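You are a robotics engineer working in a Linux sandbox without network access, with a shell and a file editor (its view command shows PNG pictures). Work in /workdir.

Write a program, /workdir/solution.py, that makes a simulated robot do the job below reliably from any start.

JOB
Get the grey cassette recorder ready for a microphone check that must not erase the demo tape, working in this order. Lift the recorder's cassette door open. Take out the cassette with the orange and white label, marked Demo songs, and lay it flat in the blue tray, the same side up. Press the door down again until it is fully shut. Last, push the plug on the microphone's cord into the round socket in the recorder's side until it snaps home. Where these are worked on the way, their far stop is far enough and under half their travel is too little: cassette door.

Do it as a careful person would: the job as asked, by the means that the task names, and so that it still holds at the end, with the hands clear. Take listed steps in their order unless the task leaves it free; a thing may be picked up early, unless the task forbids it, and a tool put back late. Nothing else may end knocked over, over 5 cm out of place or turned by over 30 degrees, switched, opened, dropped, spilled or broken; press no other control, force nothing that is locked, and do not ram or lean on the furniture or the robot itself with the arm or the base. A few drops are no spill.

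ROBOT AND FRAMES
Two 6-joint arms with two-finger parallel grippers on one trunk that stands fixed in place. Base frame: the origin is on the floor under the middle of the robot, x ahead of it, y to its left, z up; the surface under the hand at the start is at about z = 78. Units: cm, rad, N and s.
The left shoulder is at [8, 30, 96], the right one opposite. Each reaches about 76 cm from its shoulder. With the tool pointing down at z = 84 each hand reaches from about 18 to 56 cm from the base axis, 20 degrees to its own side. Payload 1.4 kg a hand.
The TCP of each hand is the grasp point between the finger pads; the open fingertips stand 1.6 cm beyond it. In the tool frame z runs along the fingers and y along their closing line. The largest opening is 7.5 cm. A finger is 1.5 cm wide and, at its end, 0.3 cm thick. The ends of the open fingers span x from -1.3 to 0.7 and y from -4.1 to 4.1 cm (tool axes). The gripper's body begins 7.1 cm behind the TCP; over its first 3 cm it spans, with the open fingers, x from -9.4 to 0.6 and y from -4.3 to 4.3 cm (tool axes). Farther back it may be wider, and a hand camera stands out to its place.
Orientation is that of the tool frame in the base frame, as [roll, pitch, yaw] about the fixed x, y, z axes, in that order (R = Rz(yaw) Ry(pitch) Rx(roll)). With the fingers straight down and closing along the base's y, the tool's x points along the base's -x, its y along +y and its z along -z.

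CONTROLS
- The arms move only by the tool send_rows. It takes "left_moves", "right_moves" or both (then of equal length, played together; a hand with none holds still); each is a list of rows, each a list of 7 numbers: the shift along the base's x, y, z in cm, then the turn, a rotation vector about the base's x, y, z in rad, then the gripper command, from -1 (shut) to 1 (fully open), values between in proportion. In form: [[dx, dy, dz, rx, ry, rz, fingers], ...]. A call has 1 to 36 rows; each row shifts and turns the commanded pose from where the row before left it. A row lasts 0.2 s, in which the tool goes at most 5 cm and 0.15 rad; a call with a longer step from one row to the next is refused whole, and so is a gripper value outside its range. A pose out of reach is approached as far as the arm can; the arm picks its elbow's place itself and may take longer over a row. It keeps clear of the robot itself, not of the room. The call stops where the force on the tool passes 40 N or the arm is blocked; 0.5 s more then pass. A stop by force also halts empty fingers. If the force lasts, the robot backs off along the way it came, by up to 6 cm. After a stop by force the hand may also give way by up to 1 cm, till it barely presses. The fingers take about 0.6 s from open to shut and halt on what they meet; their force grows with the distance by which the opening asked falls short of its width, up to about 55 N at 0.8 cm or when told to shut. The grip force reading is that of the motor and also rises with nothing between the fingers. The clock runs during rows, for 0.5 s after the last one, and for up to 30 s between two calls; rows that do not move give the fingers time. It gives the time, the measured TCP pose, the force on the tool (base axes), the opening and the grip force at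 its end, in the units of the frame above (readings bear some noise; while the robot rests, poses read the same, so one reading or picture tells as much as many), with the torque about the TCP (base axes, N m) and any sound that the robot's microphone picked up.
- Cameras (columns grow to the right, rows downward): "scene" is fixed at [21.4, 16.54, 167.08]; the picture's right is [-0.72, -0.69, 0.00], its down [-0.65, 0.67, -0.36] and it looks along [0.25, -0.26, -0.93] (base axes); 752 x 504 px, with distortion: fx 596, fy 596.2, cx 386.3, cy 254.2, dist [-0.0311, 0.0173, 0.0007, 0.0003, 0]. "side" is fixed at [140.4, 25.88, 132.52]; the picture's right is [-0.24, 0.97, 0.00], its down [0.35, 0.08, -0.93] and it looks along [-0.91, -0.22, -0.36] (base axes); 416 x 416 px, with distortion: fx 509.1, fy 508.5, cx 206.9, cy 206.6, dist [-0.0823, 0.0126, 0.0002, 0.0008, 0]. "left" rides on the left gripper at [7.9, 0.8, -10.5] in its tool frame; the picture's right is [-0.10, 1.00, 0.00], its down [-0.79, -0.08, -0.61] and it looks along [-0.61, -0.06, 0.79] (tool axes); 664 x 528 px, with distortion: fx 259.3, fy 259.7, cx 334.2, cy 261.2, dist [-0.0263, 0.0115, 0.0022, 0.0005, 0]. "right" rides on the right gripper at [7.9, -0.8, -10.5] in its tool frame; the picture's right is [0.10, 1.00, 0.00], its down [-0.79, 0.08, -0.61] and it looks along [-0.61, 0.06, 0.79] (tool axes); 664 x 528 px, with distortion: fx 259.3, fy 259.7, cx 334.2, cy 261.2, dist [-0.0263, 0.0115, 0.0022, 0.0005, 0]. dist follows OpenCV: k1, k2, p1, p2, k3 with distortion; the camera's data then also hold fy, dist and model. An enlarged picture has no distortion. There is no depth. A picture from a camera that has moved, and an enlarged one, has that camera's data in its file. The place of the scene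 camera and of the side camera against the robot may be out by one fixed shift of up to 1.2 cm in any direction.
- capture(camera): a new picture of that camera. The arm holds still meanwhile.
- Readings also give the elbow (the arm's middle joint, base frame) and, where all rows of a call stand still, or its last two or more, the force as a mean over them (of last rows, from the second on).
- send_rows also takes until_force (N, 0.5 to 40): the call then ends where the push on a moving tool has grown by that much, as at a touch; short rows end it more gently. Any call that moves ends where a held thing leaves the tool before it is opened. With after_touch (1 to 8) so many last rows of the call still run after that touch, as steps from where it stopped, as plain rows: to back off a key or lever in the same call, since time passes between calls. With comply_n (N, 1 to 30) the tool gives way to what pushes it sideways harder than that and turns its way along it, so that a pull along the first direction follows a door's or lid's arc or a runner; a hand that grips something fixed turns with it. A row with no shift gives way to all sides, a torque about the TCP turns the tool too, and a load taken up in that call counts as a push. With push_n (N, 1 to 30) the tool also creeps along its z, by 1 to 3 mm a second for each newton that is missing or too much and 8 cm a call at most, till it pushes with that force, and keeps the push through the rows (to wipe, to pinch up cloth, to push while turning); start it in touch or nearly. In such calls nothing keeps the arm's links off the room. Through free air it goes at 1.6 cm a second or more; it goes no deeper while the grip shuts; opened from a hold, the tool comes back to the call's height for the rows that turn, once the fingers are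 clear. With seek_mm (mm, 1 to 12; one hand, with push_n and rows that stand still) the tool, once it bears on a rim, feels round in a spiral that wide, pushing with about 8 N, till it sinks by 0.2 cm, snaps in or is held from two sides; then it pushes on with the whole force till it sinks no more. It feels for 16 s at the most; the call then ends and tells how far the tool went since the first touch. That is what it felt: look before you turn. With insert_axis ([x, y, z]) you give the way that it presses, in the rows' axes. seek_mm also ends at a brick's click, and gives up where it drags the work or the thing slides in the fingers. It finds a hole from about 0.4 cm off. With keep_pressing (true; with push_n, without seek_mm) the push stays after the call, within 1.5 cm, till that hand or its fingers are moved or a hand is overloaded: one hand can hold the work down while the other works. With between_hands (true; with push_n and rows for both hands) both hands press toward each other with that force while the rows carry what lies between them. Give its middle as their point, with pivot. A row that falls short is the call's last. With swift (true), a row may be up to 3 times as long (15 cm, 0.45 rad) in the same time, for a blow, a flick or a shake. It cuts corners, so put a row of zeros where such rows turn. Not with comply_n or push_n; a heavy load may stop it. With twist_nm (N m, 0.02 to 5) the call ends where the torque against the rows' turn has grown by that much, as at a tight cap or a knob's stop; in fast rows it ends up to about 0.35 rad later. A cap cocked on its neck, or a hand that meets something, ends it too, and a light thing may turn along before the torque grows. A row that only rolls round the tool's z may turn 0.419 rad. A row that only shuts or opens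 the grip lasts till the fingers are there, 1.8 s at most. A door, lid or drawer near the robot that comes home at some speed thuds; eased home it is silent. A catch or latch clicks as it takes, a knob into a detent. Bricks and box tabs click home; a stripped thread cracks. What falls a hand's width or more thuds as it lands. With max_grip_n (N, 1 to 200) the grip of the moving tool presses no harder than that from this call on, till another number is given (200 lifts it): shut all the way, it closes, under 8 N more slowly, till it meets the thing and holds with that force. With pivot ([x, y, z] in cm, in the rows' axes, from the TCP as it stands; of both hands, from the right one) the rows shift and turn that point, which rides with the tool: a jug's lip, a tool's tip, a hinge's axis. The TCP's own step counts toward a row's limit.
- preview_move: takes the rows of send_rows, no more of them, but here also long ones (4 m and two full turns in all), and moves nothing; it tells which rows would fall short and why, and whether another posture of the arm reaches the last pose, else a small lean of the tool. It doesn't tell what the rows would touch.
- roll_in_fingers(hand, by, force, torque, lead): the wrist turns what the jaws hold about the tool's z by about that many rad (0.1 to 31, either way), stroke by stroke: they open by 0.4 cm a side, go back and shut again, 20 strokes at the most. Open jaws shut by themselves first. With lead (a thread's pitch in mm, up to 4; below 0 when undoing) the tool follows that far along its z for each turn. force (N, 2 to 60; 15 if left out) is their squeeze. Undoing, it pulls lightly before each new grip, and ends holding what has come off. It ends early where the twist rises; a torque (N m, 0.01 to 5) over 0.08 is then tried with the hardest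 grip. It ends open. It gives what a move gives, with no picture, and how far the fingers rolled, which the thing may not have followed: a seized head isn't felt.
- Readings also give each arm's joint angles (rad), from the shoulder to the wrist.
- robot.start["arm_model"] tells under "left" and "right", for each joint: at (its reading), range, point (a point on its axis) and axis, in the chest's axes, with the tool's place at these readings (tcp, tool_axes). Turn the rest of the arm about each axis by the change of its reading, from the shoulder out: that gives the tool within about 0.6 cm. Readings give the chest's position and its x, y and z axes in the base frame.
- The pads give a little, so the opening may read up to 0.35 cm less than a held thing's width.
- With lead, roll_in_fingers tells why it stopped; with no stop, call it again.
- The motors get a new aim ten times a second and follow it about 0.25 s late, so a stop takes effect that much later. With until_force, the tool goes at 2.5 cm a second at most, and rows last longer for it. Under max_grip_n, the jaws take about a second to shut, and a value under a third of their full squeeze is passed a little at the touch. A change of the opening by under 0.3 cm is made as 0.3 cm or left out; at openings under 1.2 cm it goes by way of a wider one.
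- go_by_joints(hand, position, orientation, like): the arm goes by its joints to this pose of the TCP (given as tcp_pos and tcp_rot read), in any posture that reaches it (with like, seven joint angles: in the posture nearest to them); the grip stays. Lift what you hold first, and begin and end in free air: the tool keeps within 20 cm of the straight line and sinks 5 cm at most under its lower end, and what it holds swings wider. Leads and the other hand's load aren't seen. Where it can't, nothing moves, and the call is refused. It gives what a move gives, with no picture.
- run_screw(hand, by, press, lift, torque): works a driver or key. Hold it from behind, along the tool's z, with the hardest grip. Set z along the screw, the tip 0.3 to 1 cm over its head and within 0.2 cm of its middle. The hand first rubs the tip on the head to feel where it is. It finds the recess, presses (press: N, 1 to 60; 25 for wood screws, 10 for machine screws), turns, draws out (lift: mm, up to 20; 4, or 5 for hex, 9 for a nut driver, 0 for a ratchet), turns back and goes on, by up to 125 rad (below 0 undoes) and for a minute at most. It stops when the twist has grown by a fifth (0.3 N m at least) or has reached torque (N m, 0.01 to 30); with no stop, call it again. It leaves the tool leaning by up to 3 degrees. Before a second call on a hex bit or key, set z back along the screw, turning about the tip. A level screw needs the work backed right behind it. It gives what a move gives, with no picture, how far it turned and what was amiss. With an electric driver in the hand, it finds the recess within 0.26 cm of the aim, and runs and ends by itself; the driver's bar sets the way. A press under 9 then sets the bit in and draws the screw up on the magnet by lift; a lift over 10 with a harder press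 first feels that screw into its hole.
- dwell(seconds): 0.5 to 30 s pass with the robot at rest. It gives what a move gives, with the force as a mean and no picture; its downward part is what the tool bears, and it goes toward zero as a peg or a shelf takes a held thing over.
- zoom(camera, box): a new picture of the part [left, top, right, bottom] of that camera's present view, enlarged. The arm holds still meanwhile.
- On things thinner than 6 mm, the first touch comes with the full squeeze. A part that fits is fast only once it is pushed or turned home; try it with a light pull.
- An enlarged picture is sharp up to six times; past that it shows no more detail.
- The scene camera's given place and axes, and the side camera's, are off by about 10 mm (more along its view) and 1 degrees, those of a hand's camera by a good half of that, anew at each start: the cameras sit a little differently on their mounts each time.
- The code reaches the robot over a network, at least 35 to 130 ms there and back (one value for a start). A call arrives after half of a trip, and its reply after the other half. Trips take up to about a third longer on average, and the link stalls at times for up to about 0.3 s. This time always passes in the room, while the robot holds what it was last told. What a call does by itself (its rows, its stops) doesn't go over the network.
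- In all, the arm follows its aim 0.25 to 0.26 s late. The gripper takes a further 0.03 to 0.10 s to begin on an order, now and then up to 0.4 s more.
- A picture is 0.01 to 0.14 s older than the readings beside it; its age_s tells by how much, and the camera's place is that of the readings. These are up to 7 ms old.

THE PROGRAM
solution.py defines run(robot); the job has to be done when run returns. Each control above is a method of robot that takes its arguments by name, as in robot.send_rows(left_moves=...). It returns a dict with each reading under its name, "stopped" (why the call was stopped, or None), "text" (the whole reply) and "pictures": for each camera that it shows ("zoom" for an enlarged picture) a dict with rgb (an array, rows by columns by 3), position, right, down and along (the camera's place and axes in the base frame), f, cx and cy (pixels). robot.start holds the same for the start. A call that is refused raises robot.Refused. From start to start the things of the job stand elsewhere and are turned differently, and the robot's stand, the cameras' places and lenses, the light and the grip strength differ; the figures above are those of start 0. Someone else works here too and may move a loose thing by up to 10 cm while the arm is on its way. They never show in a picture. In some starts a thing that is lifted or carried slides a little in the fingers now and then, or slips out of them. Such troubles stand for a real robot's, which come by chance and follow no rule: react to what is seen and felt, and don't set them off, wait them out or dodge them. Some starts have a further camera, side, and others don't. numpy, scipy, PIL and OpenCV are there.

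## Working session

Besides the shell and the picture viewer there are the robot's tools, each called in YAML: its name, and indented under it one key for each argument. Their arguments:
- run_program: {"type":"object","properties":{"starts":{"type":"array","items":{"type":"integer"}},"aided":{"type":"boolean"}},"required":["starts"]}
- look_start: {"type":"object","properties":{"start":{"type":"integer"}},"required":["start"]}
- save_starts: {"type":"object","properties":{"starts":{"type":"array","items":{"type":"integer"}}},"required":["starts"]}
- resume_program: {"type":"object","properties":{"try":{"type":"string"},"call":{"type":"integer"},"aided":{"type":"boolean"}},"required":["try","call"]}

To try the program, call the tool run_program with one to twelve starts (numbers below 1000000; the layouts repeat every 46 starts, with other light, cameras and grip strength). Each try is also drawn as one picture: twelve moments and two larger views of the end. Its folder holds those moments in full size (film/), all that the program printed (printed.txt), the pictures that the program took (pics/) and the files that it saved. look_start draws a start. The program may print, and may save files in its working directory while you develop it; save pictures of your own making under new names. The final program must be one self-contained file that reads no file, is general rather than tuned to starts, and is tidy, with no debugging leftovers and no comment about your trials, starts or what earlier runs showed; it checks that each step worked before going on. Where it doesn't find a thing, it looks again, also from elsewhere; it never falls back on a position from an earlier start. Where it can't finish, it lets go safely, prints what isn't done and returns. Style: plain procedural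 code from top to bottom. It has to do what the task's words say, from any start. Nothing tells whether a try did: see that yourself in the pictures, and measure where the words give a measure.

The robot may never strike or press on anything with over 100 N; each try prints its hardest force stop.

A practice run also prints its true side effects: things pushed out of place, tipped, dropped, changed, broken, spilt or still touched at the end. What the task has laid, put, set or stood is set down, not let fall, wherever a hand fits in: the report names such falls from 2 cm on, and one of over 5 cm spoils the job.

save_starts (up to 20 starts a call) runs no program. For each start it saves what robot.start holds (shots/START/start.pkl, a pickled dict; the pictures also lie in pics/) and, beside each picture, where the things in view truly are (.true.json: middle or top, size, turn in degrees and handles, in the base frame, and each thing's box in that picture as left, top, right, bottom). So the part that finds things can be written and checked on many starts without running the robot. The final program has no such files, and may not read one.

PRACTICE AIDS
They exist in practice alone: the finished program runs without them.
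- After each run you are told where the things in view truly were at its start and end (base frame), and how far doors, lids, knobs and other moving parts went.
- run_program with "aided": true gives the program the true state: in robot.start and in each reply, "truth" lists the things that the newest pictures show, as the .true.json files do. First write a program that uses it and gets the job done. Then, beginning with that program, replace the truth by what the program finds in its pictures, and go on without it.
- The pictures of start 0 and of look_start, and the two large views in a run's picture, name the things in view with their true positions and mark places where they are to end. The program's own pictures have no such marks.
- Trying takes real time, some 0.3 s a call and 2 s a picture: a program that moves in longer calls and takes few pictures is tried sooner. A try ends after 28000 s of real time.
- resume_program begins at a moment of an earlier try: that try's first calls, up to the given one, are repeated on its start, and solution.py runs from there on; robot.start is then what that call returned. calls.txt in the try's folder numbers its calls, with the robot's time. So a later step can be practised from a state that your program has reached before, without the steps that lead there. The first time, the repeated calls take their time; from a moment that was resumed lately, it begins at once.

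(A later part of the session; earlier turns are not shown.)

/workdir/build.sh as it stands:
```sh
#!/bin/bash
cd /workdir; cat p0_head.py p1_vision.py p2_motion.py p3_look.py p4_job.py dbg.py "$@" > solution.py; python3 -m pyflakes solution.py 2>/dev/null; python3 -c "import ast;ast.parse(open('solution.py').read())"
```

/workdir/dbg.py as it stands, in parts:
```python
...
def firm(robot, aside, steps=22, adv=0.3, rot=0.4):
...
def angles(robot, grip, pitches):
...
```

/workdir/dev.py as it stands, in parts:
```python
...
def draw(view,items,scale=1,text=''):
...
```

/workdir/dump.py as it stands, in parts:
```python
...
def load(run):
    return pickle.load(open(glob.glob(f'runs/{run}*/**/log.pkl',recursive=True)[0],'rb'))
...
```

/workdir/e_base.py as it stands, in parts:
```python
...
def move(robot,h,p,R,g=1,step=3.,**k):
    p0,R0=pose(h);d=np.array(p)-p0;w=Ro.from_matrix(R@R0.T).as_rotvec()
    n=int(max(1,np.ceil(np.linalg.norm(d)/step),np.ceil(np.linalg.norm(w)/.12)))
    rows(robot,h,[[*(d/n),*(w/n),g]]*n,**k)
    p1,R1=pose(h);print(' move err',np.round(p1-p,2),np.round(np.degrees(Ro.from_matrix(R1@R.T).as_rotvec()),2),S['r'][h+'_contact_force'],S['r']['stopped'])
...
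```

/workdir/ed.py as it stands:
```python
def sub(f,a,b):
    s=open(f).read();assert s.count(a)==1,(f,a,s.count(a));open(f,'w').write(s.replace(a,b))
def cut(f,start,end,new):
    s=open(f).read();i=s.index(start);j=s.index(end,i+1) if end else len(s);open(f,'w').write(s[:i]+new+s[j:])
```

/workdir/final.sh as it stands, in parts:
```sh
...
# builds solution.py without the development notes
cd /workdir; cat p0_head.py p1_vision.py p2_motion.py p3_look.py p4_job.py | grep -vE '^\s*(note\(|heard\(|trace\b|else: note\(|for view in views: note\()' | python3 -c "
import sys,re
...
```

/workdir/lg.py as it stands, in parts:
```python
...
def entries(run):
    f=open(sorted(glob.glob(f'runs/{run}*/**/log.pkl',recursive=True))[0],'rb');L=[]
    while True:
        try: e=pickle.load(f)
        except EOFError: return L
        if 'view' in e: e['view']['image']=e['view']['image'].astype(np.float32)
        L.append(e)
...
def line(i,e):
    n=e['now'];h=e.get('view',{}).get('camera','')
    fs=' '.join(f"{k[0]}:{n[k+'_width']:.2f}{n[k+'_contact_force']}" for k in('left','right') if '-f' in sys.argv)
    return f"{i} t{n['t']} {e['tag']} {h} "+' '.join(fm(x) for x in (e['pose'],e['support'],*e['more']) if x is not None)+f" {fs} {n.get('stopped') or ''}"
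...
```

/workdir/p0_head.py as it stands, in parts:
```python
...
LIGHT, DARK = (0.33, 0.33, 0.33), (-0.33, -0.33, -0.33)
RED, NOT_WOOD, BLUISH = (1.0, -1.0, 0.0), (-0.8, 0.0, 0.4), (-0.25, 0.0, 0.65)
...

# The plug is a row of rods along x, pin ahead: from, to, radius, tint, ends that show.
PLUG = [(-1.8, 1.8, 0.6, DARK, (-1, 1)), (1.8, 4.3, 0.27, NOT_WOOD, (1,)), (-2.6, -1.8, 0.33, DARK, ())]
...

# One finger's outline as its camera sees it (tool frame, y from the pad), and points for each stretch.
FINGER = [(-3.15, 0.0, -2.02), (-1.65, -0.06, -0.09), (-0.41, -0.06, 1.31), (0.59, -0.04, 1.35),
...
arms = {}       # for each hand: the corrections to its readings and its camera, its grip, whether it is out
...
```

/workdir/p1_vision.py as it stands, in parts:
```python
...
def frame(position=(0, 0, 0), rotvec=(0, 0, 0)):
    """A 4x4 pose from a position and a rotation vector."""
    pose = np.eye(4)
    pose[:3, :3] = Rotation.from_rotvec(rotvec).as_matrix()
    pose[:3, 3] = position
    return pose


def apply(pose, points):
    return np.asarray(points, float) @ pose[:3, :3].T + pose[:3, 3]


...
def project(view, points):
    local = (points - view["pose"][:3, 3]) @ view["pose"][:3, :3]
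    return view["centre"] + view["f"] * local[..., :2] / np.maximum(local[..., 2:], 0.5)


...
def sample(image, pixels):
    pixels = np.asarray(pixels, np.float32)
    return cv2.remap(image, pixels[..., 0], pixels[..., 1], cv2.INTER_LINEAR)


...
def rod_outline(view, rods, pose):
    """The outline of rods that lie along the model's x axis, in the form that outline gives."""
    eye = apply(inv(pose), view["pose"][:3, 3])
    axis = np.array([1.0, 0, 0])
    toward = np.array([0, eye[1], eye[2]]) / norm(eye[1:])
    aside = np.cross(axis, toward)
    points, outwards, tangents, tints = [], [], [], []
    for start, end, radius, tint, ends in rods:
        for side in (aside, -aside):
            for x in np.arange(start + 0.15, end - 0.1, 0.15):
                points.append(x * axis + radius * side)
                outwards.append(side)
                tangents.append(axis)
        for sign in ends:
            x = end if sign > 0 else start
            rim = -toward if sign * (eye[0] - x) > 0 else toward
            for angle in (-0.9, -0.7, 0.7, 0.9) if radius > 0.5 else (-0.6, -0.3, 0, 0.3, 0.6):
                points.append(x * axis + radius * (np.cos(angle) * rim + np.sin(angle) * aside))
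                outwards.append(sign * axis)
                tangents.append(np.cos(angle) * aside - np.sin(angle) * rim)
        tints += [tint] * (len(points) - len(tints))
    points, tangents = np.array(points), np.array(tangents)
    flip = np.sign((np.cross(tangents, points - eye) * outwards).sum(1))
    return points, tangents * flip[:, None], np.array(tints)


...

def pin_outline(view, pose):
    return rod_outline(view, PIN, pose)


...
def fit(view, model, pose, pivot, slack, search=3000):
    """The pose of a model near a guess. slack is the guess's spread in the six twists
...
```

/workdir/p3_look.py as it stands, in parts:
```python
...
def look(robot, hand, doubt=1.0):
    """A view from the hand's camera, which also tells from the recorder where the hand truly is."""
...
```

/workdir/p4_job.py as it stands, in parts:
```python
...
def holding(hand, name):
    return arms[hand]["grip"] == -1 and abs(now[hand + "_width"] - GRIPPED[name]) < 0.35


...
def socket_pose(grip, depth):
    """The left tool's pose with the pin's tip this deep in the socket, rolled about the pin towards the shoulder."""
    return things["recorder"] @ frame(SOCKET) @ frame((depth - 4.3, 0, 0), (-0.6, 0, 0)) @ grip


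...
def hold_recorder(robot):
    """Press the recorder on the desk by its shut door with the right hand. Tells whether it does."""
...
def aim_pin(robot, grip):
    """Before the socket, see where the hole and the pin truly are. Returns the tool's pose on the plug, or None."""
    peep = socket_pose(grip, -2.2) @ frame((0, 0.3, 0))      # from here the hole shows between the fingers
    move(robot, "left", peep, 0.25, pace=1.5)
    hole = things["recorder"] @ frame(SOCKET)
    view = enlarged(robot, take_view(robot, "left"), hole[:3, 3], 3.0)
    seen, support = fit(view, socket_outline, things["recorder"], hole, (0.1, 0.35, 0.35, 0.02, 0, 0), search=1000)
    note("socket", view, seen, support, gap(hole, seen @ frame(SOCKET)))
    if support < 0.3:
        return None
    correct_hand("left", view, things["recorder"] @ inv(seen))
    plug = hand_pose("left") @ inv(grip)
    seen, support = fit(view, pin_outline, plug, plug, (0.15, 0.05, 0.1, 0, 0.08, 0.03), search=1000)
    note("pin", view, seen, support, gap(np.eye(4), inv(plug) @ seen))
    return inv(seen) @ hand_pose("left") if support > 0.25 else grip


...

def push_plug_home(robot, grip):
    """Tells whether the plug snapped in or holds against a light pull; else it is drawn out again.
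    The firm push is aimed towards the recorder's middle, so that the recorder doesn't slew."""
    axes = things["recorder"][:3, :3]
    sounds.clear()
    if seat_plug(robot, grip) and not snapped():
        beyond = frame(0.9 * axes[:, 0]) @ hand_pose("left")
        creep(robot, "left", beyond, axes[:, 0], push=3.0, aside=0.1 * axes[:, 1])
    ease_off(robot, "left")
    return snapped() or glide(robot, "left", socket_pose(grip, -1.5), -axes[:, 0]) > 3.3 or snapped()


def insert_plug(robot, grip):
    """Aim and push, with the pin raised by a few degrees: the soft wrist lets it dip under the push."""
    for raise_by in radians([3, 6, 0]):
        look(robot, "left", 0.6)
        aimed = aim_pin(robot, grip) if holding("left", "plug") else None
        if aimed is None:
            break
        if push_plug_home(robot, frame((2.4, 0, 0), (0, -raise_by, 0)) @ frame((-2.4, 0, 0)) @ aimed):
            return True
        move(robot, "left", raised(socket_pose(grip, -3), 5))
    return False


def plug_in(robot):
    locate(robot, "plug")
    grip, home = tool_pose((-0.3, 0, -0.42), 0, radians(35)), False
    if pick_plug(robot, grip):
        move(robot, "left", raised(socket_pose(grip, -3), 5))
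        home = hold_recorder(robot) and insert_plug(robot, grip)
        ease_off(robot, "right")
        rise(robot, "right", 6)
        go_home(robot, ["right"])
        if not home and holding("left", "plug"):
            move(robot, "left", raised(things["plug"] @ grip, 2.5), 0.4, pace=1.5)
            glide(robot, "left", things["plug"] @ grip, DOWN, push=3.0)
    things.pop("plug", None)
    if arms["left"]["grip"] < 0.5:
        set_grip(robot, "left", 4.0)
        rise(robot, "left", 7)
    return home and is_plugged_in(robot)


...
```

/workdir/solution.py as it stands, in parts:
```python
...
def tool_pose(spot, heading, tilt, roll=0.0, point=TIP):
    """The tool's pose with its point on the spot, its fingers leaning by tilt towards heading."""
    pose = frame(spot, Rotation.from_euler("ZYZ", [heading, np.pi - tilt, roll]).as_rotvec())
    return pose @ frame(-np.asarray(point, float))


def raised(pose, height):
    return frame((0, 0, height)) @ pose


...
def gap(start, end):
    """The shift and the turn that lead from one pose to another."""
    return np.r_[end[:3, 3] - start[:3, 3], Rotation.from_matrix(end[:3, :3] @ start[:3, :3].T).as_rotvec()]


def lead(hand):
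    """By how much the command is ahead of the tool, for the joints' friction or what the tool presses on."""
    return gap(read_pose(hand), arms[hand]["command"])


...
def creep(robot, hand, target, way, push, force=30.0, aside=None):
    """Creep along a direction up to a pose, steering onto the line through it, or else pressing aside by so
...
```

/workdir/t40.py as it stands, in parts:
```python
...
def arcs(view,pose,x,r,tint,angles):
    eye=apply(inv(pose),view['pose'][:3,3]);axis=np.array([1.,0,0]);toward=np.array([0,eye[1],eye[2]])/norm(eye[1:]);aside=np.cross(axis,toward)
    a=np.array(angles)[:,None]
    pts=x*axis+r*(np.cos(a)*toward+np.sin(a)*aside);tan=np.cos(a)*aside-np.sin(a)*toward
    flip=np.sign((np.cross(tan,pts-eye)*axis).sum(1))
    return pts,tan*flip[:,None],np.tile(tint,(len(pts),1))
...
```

View /workdir/v/d.png

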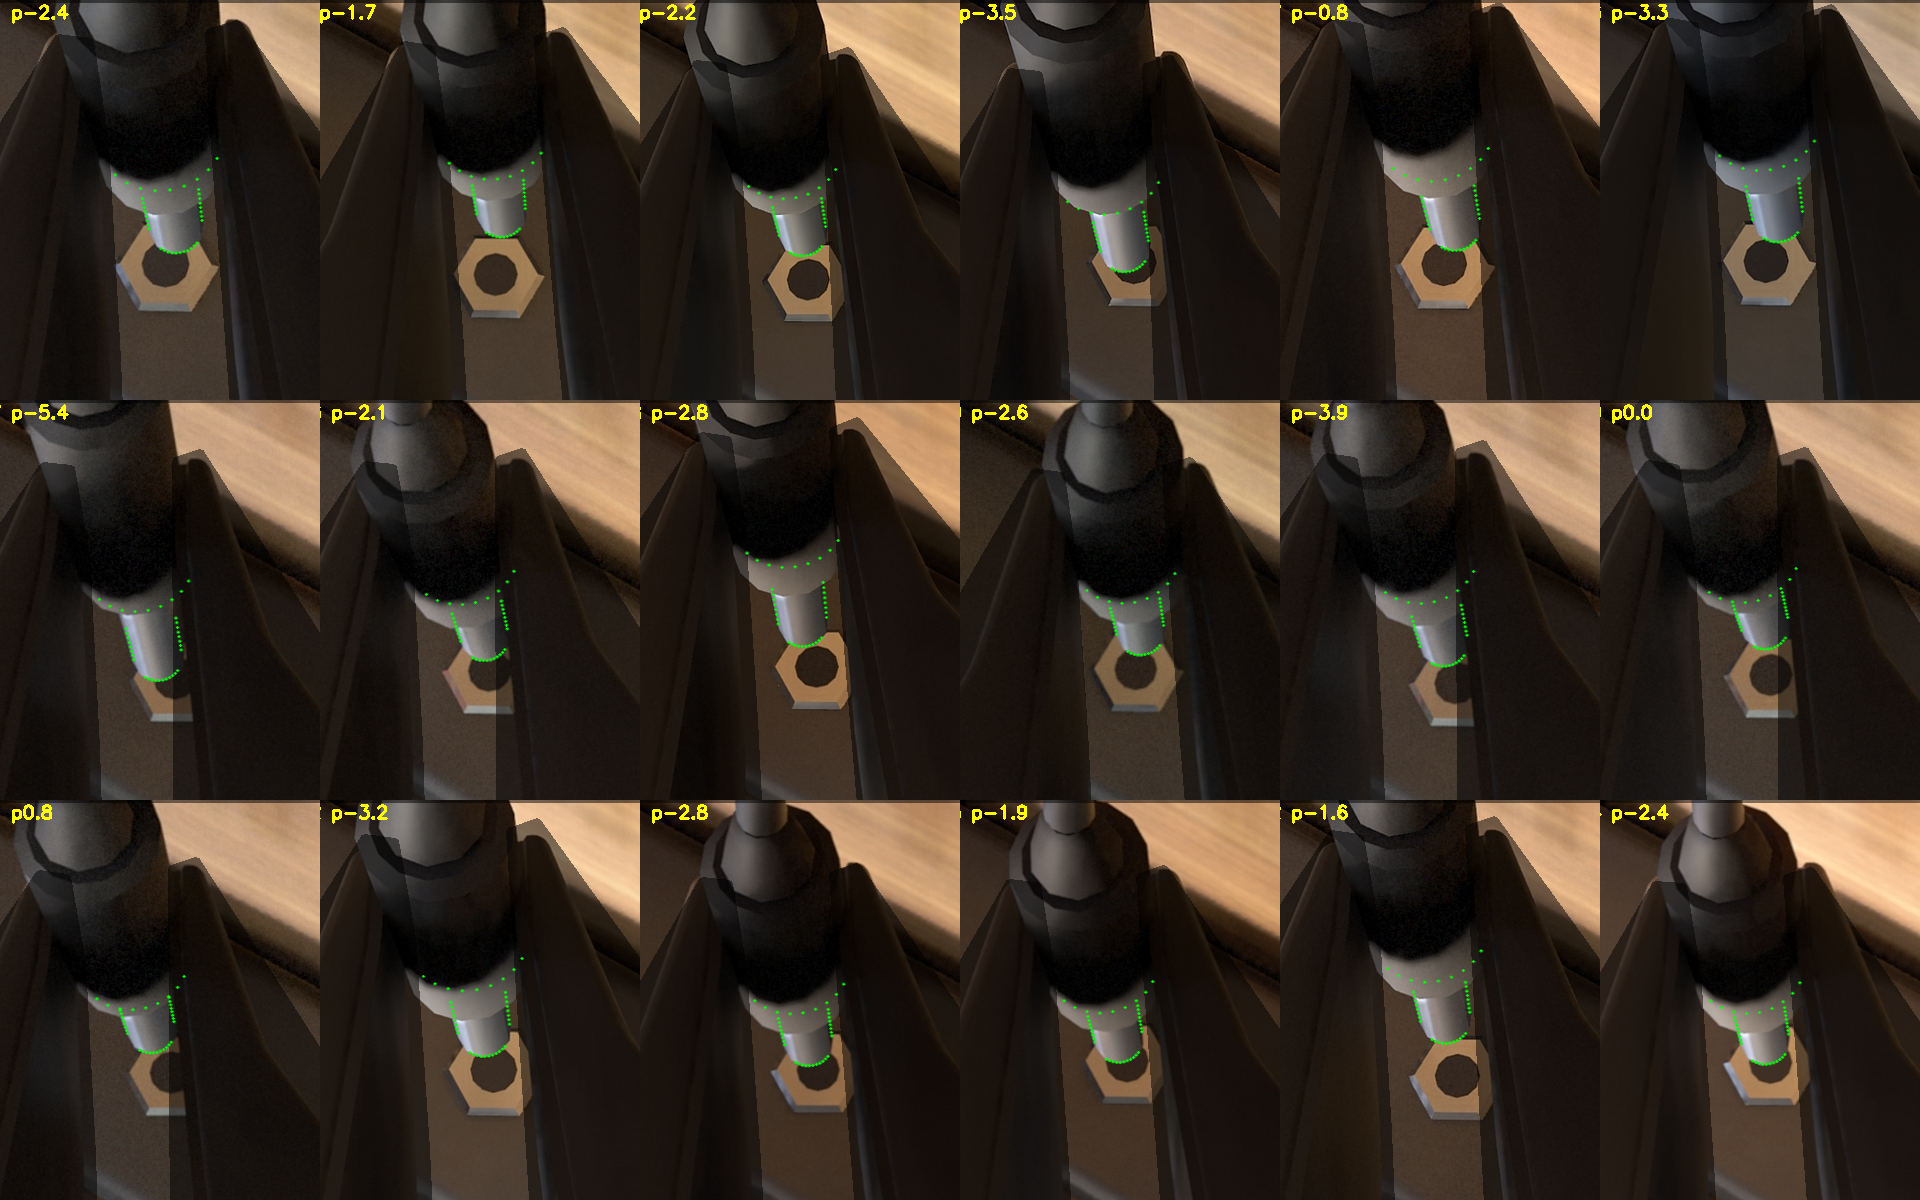

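```bash
cd /workdir && cat > t41.py <<'E'
from lg import *
ims=[]
for r in ('050_start22','050_start25','050_start28'):
    L=entries(r)
    e=[e for e in L if e['tag']=='plug near'][0]
    v=e['view'];P=e['pose']
    print(r,e['support'],apply(inv(P),v['pose'][:3,3]))
    # rectify onto the plane through the plug's top line
    g=np.stack(np.meshgrid(np.arange(-3.5,5,0.01),np.arange(-1,1,0.01)),-1)
    pts=np.dstack([g,np.sqrt((0.6**2-g[...,1]**2).clip(0))*(g[...,0]<1.8)])
    im=sample(v['image'],project(v,apply(P,pts)))
    im=(255*(im[...,::-1]/255)**.6).astype(np.uint8).copy()
    for x in range(-3,5): cv2.line(im,(int((x+3.5)*100),0),(int((x+3.5)*100),20),(0,255,0)); cv2.putText(im,str(x),(int((x+3.5)*100)+2,16),0,.5,(0,255,0))
    o=(255*(v['image'][...,::-1]/255)**.6).astype(np.uint8)
    c=project(v,apply(P,(1,0,0))).astype(int)
    crop=cv2.resize(o[max(c[1]-150,0):c[1]+150,c[0]-100:c[0]+100],(400,600),interpolation=cv2.INTER_CUBIC)
    ims.append((im,crop))
cv2.imwrite('v/d.png',np.hstack([np.vstack([a for a,b in ims])]+[b for a,b in ims[:2]]))
E
python3 t41.py
```

```text
050_start22 0.6268398987875532 [-13.8    0.97   7.71]
050_start25 0.606935977229353 [-13.83   0.66   7.04]
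050_start28 0.6301253321481021 [-12.72   1.03   7.96]
```

View /workdir/v/d.png

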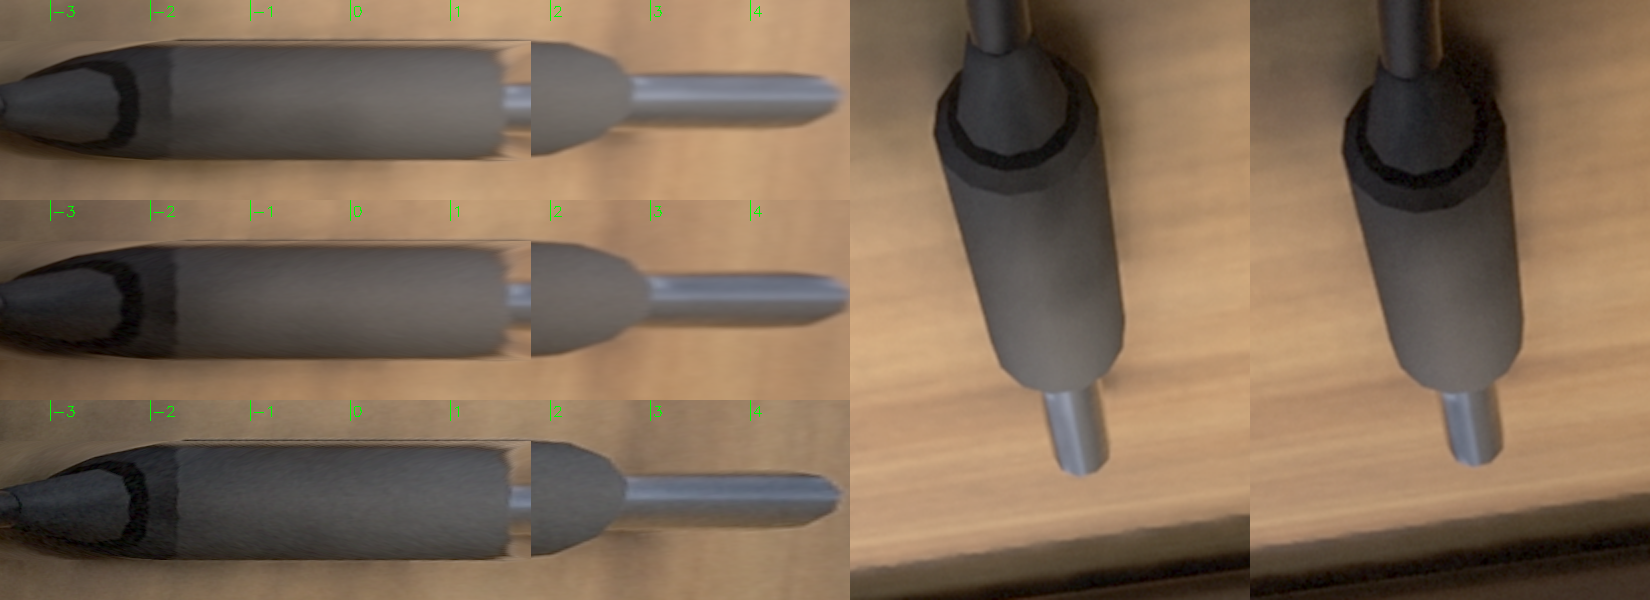

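```bash
cd /workdir && cat > t42.py <<'E'
from lg import *
from t40 import arcs
P=pickle.load(open('/tmp/pins.pkl','rb'))
def mk2(xc,xt,rear=True):
    def shape(view,pose):
        A=rod_outline(view,[(3.2,xt,0.29,BLUISH,())],pose)
        B=arcs(view,pose,xc,0.59,LIGHT,[-1,-.9,-.8,-.7,-.6,-.5,.5,.6,.7,.8,.9,1.])
        C=arcs(view,pose,xt,0.29,BLUISH,np.linspace(-.8,.8,9))
        D=arcs(view,pose,-1.75,0.59,DARK,np.linspace(-.7,.7,9))
        return tuple(np.vstack(x) for x in zip(A,B,C,*[D]*rear))
    return shape
if __name__=='__main__':
  for xc,xt in ((1.55,4.15),(1.55,4.3)):
    out=[];ims=[]
    for r,i,e in P:
        v=e['view'];v['image']=v['image'].astype(np.float32)
        tw=e['more'][0];plug=e['pose']@inv(frame(tw[:3],tw[3:]))
        s,sup=fit(v,mk2(xc,xt),plug,plug,(0.25,0.05,0.15,0,0.06,0.03),search=1500)
        g=gap(np.eye(4),inv(plug)@s);out.append([g[0],g[1],g[2],*np.degrees(g[4:]),sup,np.degrees(tw[4])])
        ims.append(draw(v,[(mk2(xc,xt),s,(0,255,0))],1,f"{r} {sup:.2f} p{np.degrees(g[4]):.1f}")[:400,170:490])
    out=np.array(out);print(xc,np.median(out,0),out.std(0))
    if xt==4.15:
        for (r,i,e),o in zip(P,out): print(r,i,o)
        cv2.imwrite('v/d.png',np.vstack([np.hstack(ims[::2][k:k+6]) for k in (0,6,12)]))
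E
python3 t42.py
```

```text
1.55 [ 0.02 -0.01  0.07 -0.51 -0.26  0.43 -1.18] [0.08 0.02 0.08 1.98 0.34 0.03 1.45]
026_start10 75 [ 0.01 -0.02  0.09 -0.47 -0.43  0.43 -1.05]
026_start11 74 [-0.07  0.   -0.07 -0.16  0.54  0.45  1.52]
026_start5 76 [ 0.03 -0.04  0.06  0.16 -0.61  0.47 -0.23]
026_start7 84 [-0.03 -0.03  0.05 -0.8  -0.28  0.4  -0.72]
026_start7 90 [-0.02 -0.03  0.07 -1.13 -0.26  0.39 -1.29]
026_start8 76 [ 0.   -0.01  0.02 -0.6  -0.18  0.46 -0.24]
026_start9 81 [-0.22 -0.01 -0.12 -6.23 -0.26  0.53 -2.76]
028_start14 84 [-0.07 -0.04  0.02 -0.38 -0.22  0.47  0.31]
028_start15 74 [-0.01 -0.01  0.07 -0.52  0.04  0.44 -0.63]
028_start16 85 [ 0.01  0.01  0.02 -0.31 -0.33  0.43 -0.09]
028_start17 74 [ 0.03 -0.03  0.1  -1.27 -0.51  0.43 -1.94]
028_start19 140 [ 0.06  0.02  0.07 -0.5   0.42  0.39 -0.99]
028_start20 130 [-0.19 -0.01 -0.08 -7.57 -1.05  0.36 -4.56]
028_start20 136 [-0.19 -0.01 -0.06 -7.65 -0.84  0.35 -4.79]
028_start20 154 [ 0.09 -0.03  0.19  0.59 -0.34  0.43 -1.56]
028_start21 77 [ 0.05 -0.02  0.15 -0.28 -0.67  0.43 -1.71]
031_start14 78 [-0.05 -0.05  0.04 -0.15 -0.21  0.45  0.2 ]
031_start18 78 [ 0.03  0.01  0.05 -0.13 -0.    0.42 -0.24]
031_start19 89 [ 0.08  0.02  0.07 -0.86  0.35  0.38 -1.36]
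031_start20 129 [ 0.1  -0.01  0.15 -0.3  -0.04  0.44 -1.95]
031_start20 137 [ 0.11 -0.02  0.2  -1.42 -0.57  0.43 -3.58]
035_start20 24 [ 0.11 -0.02  0.19 -0.58 -0.44  0.43 -2.62]
035_start20 44 [-0.02 -0.03  0.07  0.35 -0.31  0.4   0.05]
035_start20 64 [ 0.02 -0.01  0.04 -0.34 -0.37  0.44 -0.26]
049_start20 12 [-0.07 -0.03  0.02  0.46 -1.02  0.39  0.94]
050_start22 78 [ 0.02 -0.01  0.05 -0.76 -0.2   0.45 -0.76]
050_start24 88 [ 0.04 -0.04  0.19 -0.1  -0.47  0.43 -2.1 ]
050_start25 76 [ 0.04  0.01  0.09 -0.45 -0.05  0.4  -3.14]
050_start25 84 [ 0.03 -0.01  0.11 -0.82 -0.21  0.41 -1.79]
050_start25 91 [ 0.04 -0.02  0.11 -1.06 -0.16  0.41 -1.98]
050_start25 109 [ 0.03  0.    0.07 -0.35 -0.02  0.42 -0.75]
050_start28 76 [ 0.01 -0.01  0.06 -4.29 -0.55  0.46 -4.01]
050_start31 100 [ 0.01 -0.01  0.05 -0.82 -0.42  0.39 -0.89]
050_start31 125 [ 0.1  -0.04  0.2  -0.04 -0.1   0.41 -2.32]
059_start25 2 [ 0.04  0.01  0.08 -0.53 -0.18  0.42 -1.07]
060_start25 2 [ 0.03  0.    0.09 -0.54 -0.11  0.4  -3.02]
1.55 [ 0.04 -0.02  0.08  0.24 -0.35  0.42 -1.18] [0.08 0.02 0.08 1.93 0.36 0.03 1.45]
```

View /workdir/v/d.png

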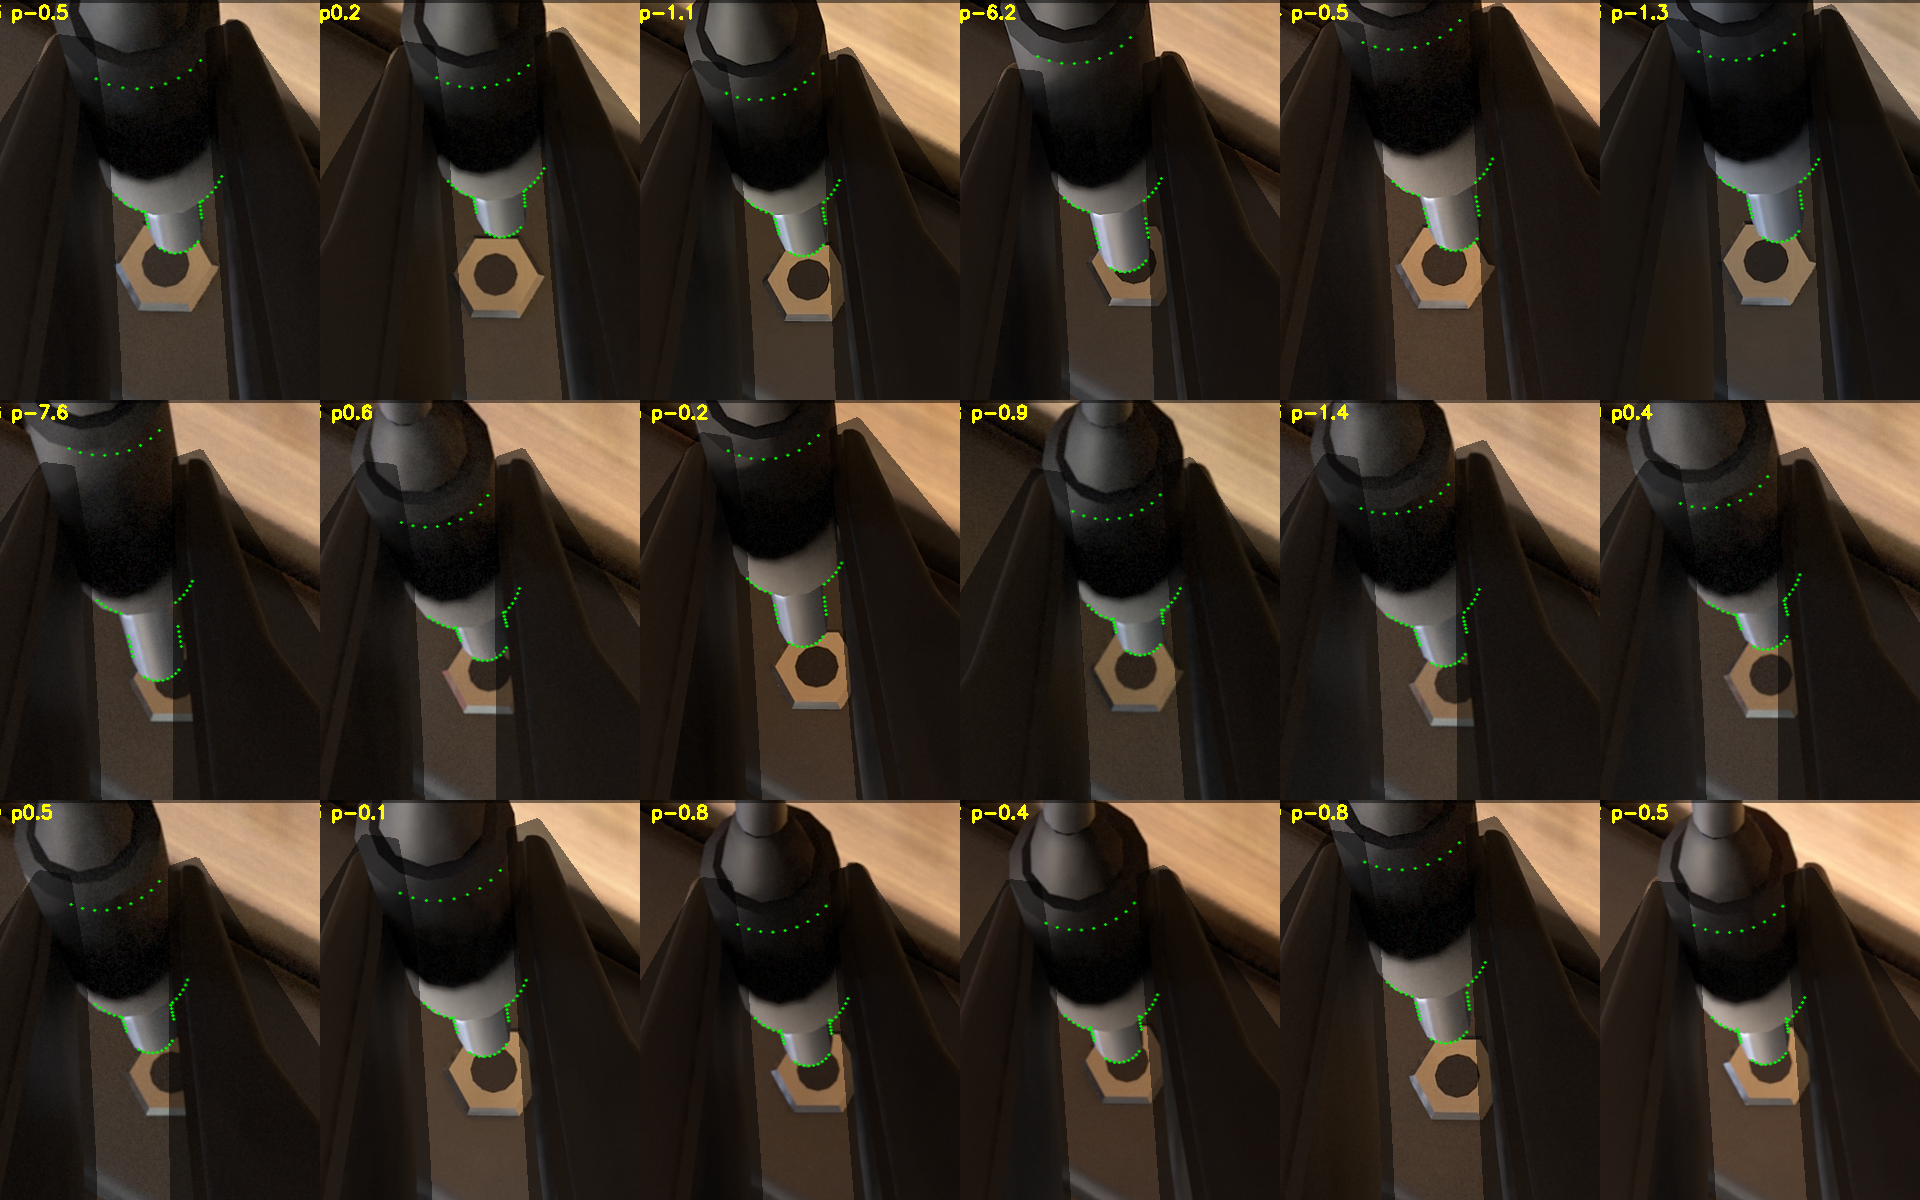

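```bash
cd /workdir && cat > t43.py <<'E'
from lg import *
from t42 import mk2
P=pickle.load(open('/tmp/pins.pkl','rb'))
def run(shape,slack):
    out=[]
    for r,i,e in P:
        v=e['view'];v['image']=v['image'].astype(np.float32)
        tw=e['more'][0];plug=e['pose']@inv(frame(tw[:3],tw[3:]))
        s,sup=fit(v,shape,plug,plug,slack,search=1500)
        g=gap(np.eye(4),inv(plug)@s);tip=apply(inv(plug)@s,(4.3,0,0));out.append([tip[1],tip[2],*np.degrees(g[4:]),sup])
    return np.array(out)
S=(0.25,0.05,0.15,0,0.06,0.03)
ref=run(mk2(1.55,4.15),S)
for name,shape,sl in (('norear',mk2(1.55,4.15,False),S),('norear2',mk2(1.55,4.15,False),(0.15,0.05,0.15,0,0.08,0.03)),
   ('rods',lambda v,p:rod_outline(v,[(3.2,4.15,0.29,BLUISH,(1,)),(1.55,1.55,0.59,LIGHT,(1,))],p),(0.15,0.05,0.15,0,0.08,0.03))):
    o=run(shape,sl);d=o-ref
    print(name,'maxdiff',np.abs(d).max(0),'std',d.std(0),'sup',o[:,4].min(),np.median(o[:,4]));print(o[:,2].round(1))
E
python3 t43.py
```

```text
norear maxdiff [0.01 0.04 1.17 0.26 0.13] std [0.   0.01 0.26 0.09 0.02] sup 0.43794650164872434 0.5156706378605717
[-0.5 -0.1  0.2 -0.8 -1.1 -0.7 -6.  -0.4 -0.4 -0.3 -1.3 -0.6 -6.4 -6.6  0.6 -0.3 -0.1 -0.1 -0.8 -0.4 -1.4 -0.6  0.5 -0.4  0.6 -0.8 -0.1 -0.4 -0.8 -1.1 -0.3 -4.2 -0.8
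 -0.  -0.5 -0.5]
norear2 maxdiff [0.02 0.05 1.05 0.25 0.13] std [0.01 0.02 0.23 0.1  0.02] sup 0.43333740089836487 0.5170895068666299
[-0.5 -0.1  0.2 -0.8 -1.1 -0.7 -6.1 -0.4 -0.4 -0.3 -1.3 -0.6 -6.5 -6.7  0.6 -0.2 -0.1 -0.1 -0.9 -0.4 -1.5 -0.6  0.6 -0.4  0.7 -0.8 -0.1 -0.4 -0.8 -1.1 -0.3 -4.2 -0.8
 -0.  -0.5 -0.5]
rods maxdiff [0.02 0.07 3.24 0.54 0.19] std [0.01 0.02 1.05 0.19 0.04] sup 0.3216653346889871 0.3966403781268407
[-0.5 -0.   0.2 -0.7 -1.1 -0.7 -3.   0.  -0.5 -0.4 -1.3 -0.9 -4.7 -4.9  0.4 -0.4  0.5 -0.3 -1.3 -0.6 -3.7 -0.9  0.4 -0.5  0.6 -0.8 -0.  -0.6 -0.8 -1.  -0.5 -4.2 -0.8
 -2.6 -0.7 -0.6]
```

```bash
cd /workdir && cat > t44.py <<'E'
from lg import *
import os
for d in sorted(glob.glob('runs/0[2-6]*')):
    if int(d[5:8]) not in (28,31,35,49,50) or not os.path.exists(d+'/log.pkl'): continue
    L=entries(d[5:]);s=[]
    for i,e in enumerate(L):
        if e['tag']=='pin': s.append('PIN')
        if e['tag']=='seat': s.append('seat%.2f'%e['more'][1]+('*' if 'snap' in str(e['now'].get('heard')) else '')+'F%.0f'%e['now']['left_contact_force'][0])
        if e['tag']=='creep' and 'push_plug_home' in e['more'][2]['by'].split('/')[0]:
            s.append('firm(L%.1f F%.0f rest%s%s%s)'%(e['more'][1][0],e['now']['left_contact_force'][0],e['more'][0][:3].round(1),'*'*('snap' in str(e['now'].get('heard'))),' STOP' if e['now']['stopped'] else ''))
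        if e['tag']=='TEXT' and 'snap' in e['more'][0] and s: s.append('SNAP')
    if s: print(d[5:],' '.join(s))
E
python3 t44.py
```

```text
028_start14 PIN SNAP firm(L3.5 F-19 rest[0.6 0.5 0.2]*)
028_start15 PIN SNAP firm(L3.6 F-18 rest[1.8 0.3 0.2]*)
028_start16 PIN SNAP firm(L3.5 F-17 rest[1.9 0.2 0.4]*)
028_start17 PIN SNAP firm(L4.2 F-19 rest[1.6 0.2 0.3]*)
028_start19 PIN SNAP firm(L4.1 F-21 rest[1.6 0.2 0.1]*)
028_start20 PIN firm(L2.8 F-22 rest[-0.   0.4 -0. ]) PIN firm(L2.7 F-17 rest[ 0.   0.3 -0.1]) PIN SNAP firm(L3.9 F-20 rest[1.2 0.3 0.3]*)
028_start21 PIN SNAP firm(L3.8 F-19 rest[1.9 0.1 0.3]*)
031_start14 PIN firm(L0.3 F-6 rest[-0. -0.  0.]) SNAP firm(L4.2 F-21 rest[ 1.5 -0.4  0.4]*)
031_start18 PIN firm(L0.2 F-3 rest[-0.  0.  0.]) SNAP firm(L3.7 F-19 rest[ 1.8 -0.2  0.4]*)
031_start19 PIN firm(L0.3 F-5 rest[-0. -0.  0.]) SNAP firm(L4.3 F-24 rest[ 1.4 -0.2  0. ]*)
031_start20 PIN firm(L-0.0 F-7 rest[-0.1 -0.3 -0.1]) firm(L0.0 F0 rest[ 1.5 -0.4  1.3] STOP) PIN firm(L-0.9 F-7 rest[-0.1  0.1 -0.1]) firm(L3.2 F-23 rest[-0.1  0.3  0.2])Traceback (most recent call last):
  File "/workdir/t44.py", line 8, in <module>
    if e['tag']=='seat': s.append('seat%.2f'%e['more'][1]+('*' if 'snap' in str(e['now'].get('heard')) else '')+'F%.0f'%e['now']['left_contact_force'][0])
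                                             ~~~~~~~~~^^^
IndexError: tuple index out of range
```

```bash
cd /workdir && sed -i 's/not in (28,31,35,49,50)/not in (49,50)/' t44.py && python3 t44.py
```

```text
049_start20 PIN seat-0.09F-21 SNAP firm(L4.1 F-22 rest[ 0.2 -0.2  0. ]*)
050_start22 PIN seat-0.20F-18 SNAP firm(L3.6 F-17 rest[ 0.7 -0.2  0. ]*)
050_start24 PIN seat-0.31F-18 SNAP firm(L3.7 F-21 rest[ 0.7 -0.1  0.1]*)
050_start25 PIN seat-0.31F-16 firm(L0.0 F0 rest[ 1.2 -0.   1.1] STOP) PIN seat-0.29F-14 firm(L2.3 F-15 rest[ 0.  -0.1  0.1]) PIN seat-0.33F-15 firm(L3.4 F-15 rest[ 0.  -0.1  0.1]) PIN seat-0.33F-19 SNAP firm(L2.9 F-16 rest[ 0.6 -0.3  0.1]*)
050_start28 PIN seat-0.25F-17 SNAP firm(L4.6 F-22 rest[ 0.6 -0.3  0.2]*)
050_start31 PIN seat-1.29F-12 seat-1.25F-10 seat-0.45F-17 firm(L0.0 F0 rest[0.7 0.2 0.1] STOP) PIN SNAP seat-0.36*F-18
```

```bash
cd /workdir && python3 lg.py 050_start25 77:82 -t -f | cut -c1-420; python3 lg.py 050_start31 108:116 -t -f | cut -c1-420
```

```text
77 t287.4 creep  [ 2.   -0.01  0.15] [ 0.1 -1.4  0.8] [1.37 0.17 0.18] [ 0.2 -2.3  1.3] seat_plug/push_plug_home 33/3 28/4 34/4 24/4 30/4 23/6 35/3 27/5 32/7 31/4 28/5 18/5 3/5 3/8 2/9 3/10 l:1.06[-10.2, 4.2, 4.6] r:0.00[2.0, 1.7, 6.0] 
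78 t288.9 seat  [ 2.8   0.03 -0.1 ] -0.31 l:1.06[-15.5, 7.9, 14.0] r:0.00[2.5, 1.3, 6.2] 
79 t297.8 TEXT  stopped in row 1 (left hand): the force on the tool passed its limit at 40 N (the readings are from after the stop); the commanded pose is now the measured one ['stops so far', 'stopped in row 1 (left hand)'] l:1.06[0.2, -0.5, 0.7] r:0.00[-0.3, 0.2, -0.6] stopped in row 1 (left hand): the force on the tool passed its limit at 40 N (the readings are from after the stop); the commanded pose is now the m
80 t297.8 creep  [ 1.17 -0.05  1.07] [ 0.6 -2.9  1.6] [0. 0. 0.] [0. 0. 0.] push_plug_home/insert_plug 2/14 5/14 6/11 7/18 2/15 3/17 1/19 -1/18 8/18 -60/-0 l:1.06[0.2, -0.5, 0.7] r:0.00[-0.3, 0.2, -0.6] stopped in row 1 (left hand): the force on the tool passed its limit at 40 N (the readings are from after the stop); the commanded pose is now the measured one
81 t309.5 creep  [-0.02  0.05 -0.03] [ 0.2  0.1 -0.3] [-0.48 -0.4   0.5 ] [-1.   0.6 -0.9] glide/push_plug_home -16/7 38/4 28/6 26/4 26/7 27/6 35/4 30/6 28/4 19/4 35/3 31/4 38/4 31/3 26/5 l:1.06[5.3, -1.0, -5.3] r:0.00[-1.3, 0.0, -0.6] 
108 t427.8 creep  [0.72 0.24 0.06] [ 1.4 -2.1  2.3] [0. 0. 0.] [0. 0. 0.] push_plug_home/insert_plug 11/5 3/7 3/10 2/10 2/12 2/11 2/13 1/16 1/13 1/16 -0/19 0/20 13/21 9/22 1/23 -33/-0 l:1.04[0.1, 1.1, 2.4] r:0.00[0.5, -0.6, 0.1] stopped in row 1 (left hand): the force on the tool passed its limit at 40 N (the readings are from after the stop); the commanded pose is now the measured one
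109 t442.2 creep  [ 0.04 -0.    0.  ] [ 0.1  0.1 -0.3] [-0.49 -0.52  0.66] [-1.3  0.4 -1.1] glide/push_plug_home -20/6 37/3 19/4 31/4 10/5 52/4 39/4 26/4 27/4 35/5 28/4 32/3 19/3 39/3 26/4 36/4 26/5 25/0 l:1.04[0.0, 0.0, -1.1] r:0.00[0.1, 0.0, -0.7] 
110 t443.2 look left [54.25 10.63 78.06] y-0.5 0.65 [-0.27  0.31 -0.03] [-0.1  0.1  0.3] l:1.04[0.5, 0.0, -4.1] r:0.00[1.6, -1.6, 0.1] 
111 t446.6 socket left [53.96 11.26 78.06] y-0.2 0.23 [0.01 0.23 0.06] [-0.  0. -0.] l:1.04[-1.6, -0.3, 2.1] r:0.00[-0.2, -0.4, 0.9] 
112 t466.8 creep  [ 0.05 -0.   -0.01] [-0.2 -0.2 -0.1] [-0.65 -0.33 -0.1 ] [-0.9  1.9 -0.3] glide/plug_in -14/-0 34/0 1/0 5/2 25/2 37/3 47/2 29/2 18/1 22/0 40/3 l:1.04[-1.6, 1.2, 2.7] r:0.00[-2.9, 0.3, -0.9] 
113 t474.9 recorder scene [54.35 10.99 78.1 ] y0.4 0.74 l:3.96[-6.2, -1.3, -1.9] r:0.00[-1.9, 0.1, -0.5] 
114 t474.9 STEP plug the microphone in   l:3.96[-6.2, -1.3, -1.9] r:0.00[-1.9, 0.1, -0.5] 
115 t474.9 plug scene [37.33 11.97 78.6 ] y2.6 0.65 l:3.96[-6.2, -1.3, -1.9] r:0.00[-1.9, 0.1, -0.5] 
```

```bash
cd /workdir && cat > e1.py <<'E'
from ed import *
cut('p0_head.py','# The plug is a row of rods','# One finger','''# The plug is a row of rods along x, pin ahead: from, to, radius, tint, the ends that show, and at which angles.
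RIM, CAP = (-0.9, -0.7, 0.7, 0.9), (-0.6, -0.3, 0, 0.3, 0.6)
PLUG = [(-1.8, 1.8, 0.6, DARK, (-1, 1), RIM), (1.8, 4.3, 0.27, NOT_WOOD, (1,), CAP), (-2.6, -1.8, 0.33, DARK, (), ())]
BARREL = [(-1.8, 1.4, 0.6, DARK, (-1,), RIM), (-1.8, 1.4, 0.6, LIGHT, (), ()), (-2.6, -1.8, 0.3, DARK, (), ())]
PIN = [(3.2, 4.15, 0.29, BLUISH, (1,), np.linspace(-0.8, 0.8, 9)),
       (1.55, 1.55, 0.59, LIGHT, (1,), np.r_[-1:-0.5:6j, 0.5:1:6j])]

''')
sub('p1_vision.py','for start, end, radius, tint, ends in rods:','for start, end, radius, tint, ends, angles in rods:')
sub('p1_vision.py','for angle in (-0.9, -0.7, 0.7, 0.9) if radius > 0.5 else (-0.6, -0.3, 0, 0.3, 0.6):','for angle in angles:')
sub('p1_vision.py','''def pin_outline(view, pose):
''','''def pin_outline(view, pose):
    """The held plug from behind. How far the pin shows beyond the barrel's rim tells its pitch."""
''')
sub('p4_job.py','frame((0, 0.3, 0))      # from here the hole shows between the fingers','frame((0, 0.3, 0))      # from here the hole shows between the fingers')
sub('p4_job.py','peep = socket_pose(grip, -2.2) @ frame((0, 0.3, 0))      # from here the hole shows between the fingers',
  'peep = socket_pose(frame((0, 0.3, -0.45)) @ grip, -2.2)     # from here the hole shows clear of pin and fingers')
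sub('p4_job.py','(0.15, 0.05, 0.1, 0, 0.08, 0.03), search=1000)','(0.15, 0.05, 0.15, 0, 0.08, 0.03), search=1500)')
sub('p4_job.py','if support > 0.25 else grip','if support > 0.3 else grip')
sub('p4_job.py','def push_plug_home(robot, grip):','def push_plug_home(robot, grip, push):')
sub('p4_job.py','creep(robot, "left", beyond, axes[:, 0], push=3.0, aside=0.1 * axes[:, 1])','creep(robot, "left", beyond, axes[:, 0], push - lead("left")[:3] @ axes[:, 0], aside=0.1 * axes[:, 1])')
cut('p4_job.py','def insert_plug','def plug_in','''def insert_plug(robot, grip):
    """Aim and push, with the pin raised by a few degrees: the soft wrist lets it dip under the push."""
    for degrees, push in ((4, 3.6), (6.5, 4.0), (2, 4.4)):
        move(robot, "left", raised(socket_pose(grip, -3), 5))
        pressing = arms["right"]["out"] and norm(lead("right")[:3]) > 2.2      # any stop ends the right hand's push
        if not pressing and not hold_recorder(robot):
            return False
        look(robot, "left", 0.6)
        if not holding("left", "plug"):
            return False
        aimed = aim_pin(robot, grip)
        pitch = frame((2.4, 0, 0), (0, -radians(degrees), 0)) @ frame((-2.4, 0, 0))
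        if aimed is not None and push_plug_home(robot, pitch @ aimed, push):
            return True
    move(robot, "left", raised(socket_pose(grip, -3), 5))
    return False


''')
sub('p4_job.py','''        move(robot, "left", raised(socket_pose(grip, -3), 5))
        home = hold_recorder(robot) and insert_plug(robot, grip)
''','''        home = insert_plug(robot, grip)
''')
E
cat ed.py; python3 e1.py; python3 - <<'E'
import sys; sys.path.insert(0,'/workdir')
from dev import *
grip=tool_pose((-0.3, 0, -0.42), 0, radians(35))
print(grip)
print((grip@frame((0,0.3,0)))[:3,3]-grip[:3,3])
E
grep -n "pressing" <(python3 lg.py 050_start22) | cut -c1-200
```

```text
def sub(f,a,b):
    s=open(f).read();assert s.count(a)==1,(f,a,s.count(a));open(f,'w').write(s.replace(a,b))
def cut(f,start,end,new):
    s=open(f).read();i=s.index(start);j=s.index(end,i+1) if end else len(s);open(f,'w').write(s[:i]+new+s[j:])
[[-0.82  0.    0.57 -0.6 ]
 [ 0.    1.    0.    0.  ]
 [-0.57  0.   -0.82  1.14]
 [ 0.    0.    0.    1.  ]]
[0.  0.3 0. ]
76:75 t275.7 pressing  [0.2 0.3 0.3] [-0.7  0.7  0. ] [-4.17 -3.21 -7.59] [-9.  11.7 -0.8]  
```

```bash
cd /workdir && ./build.sh
```

```text
(no output)
```

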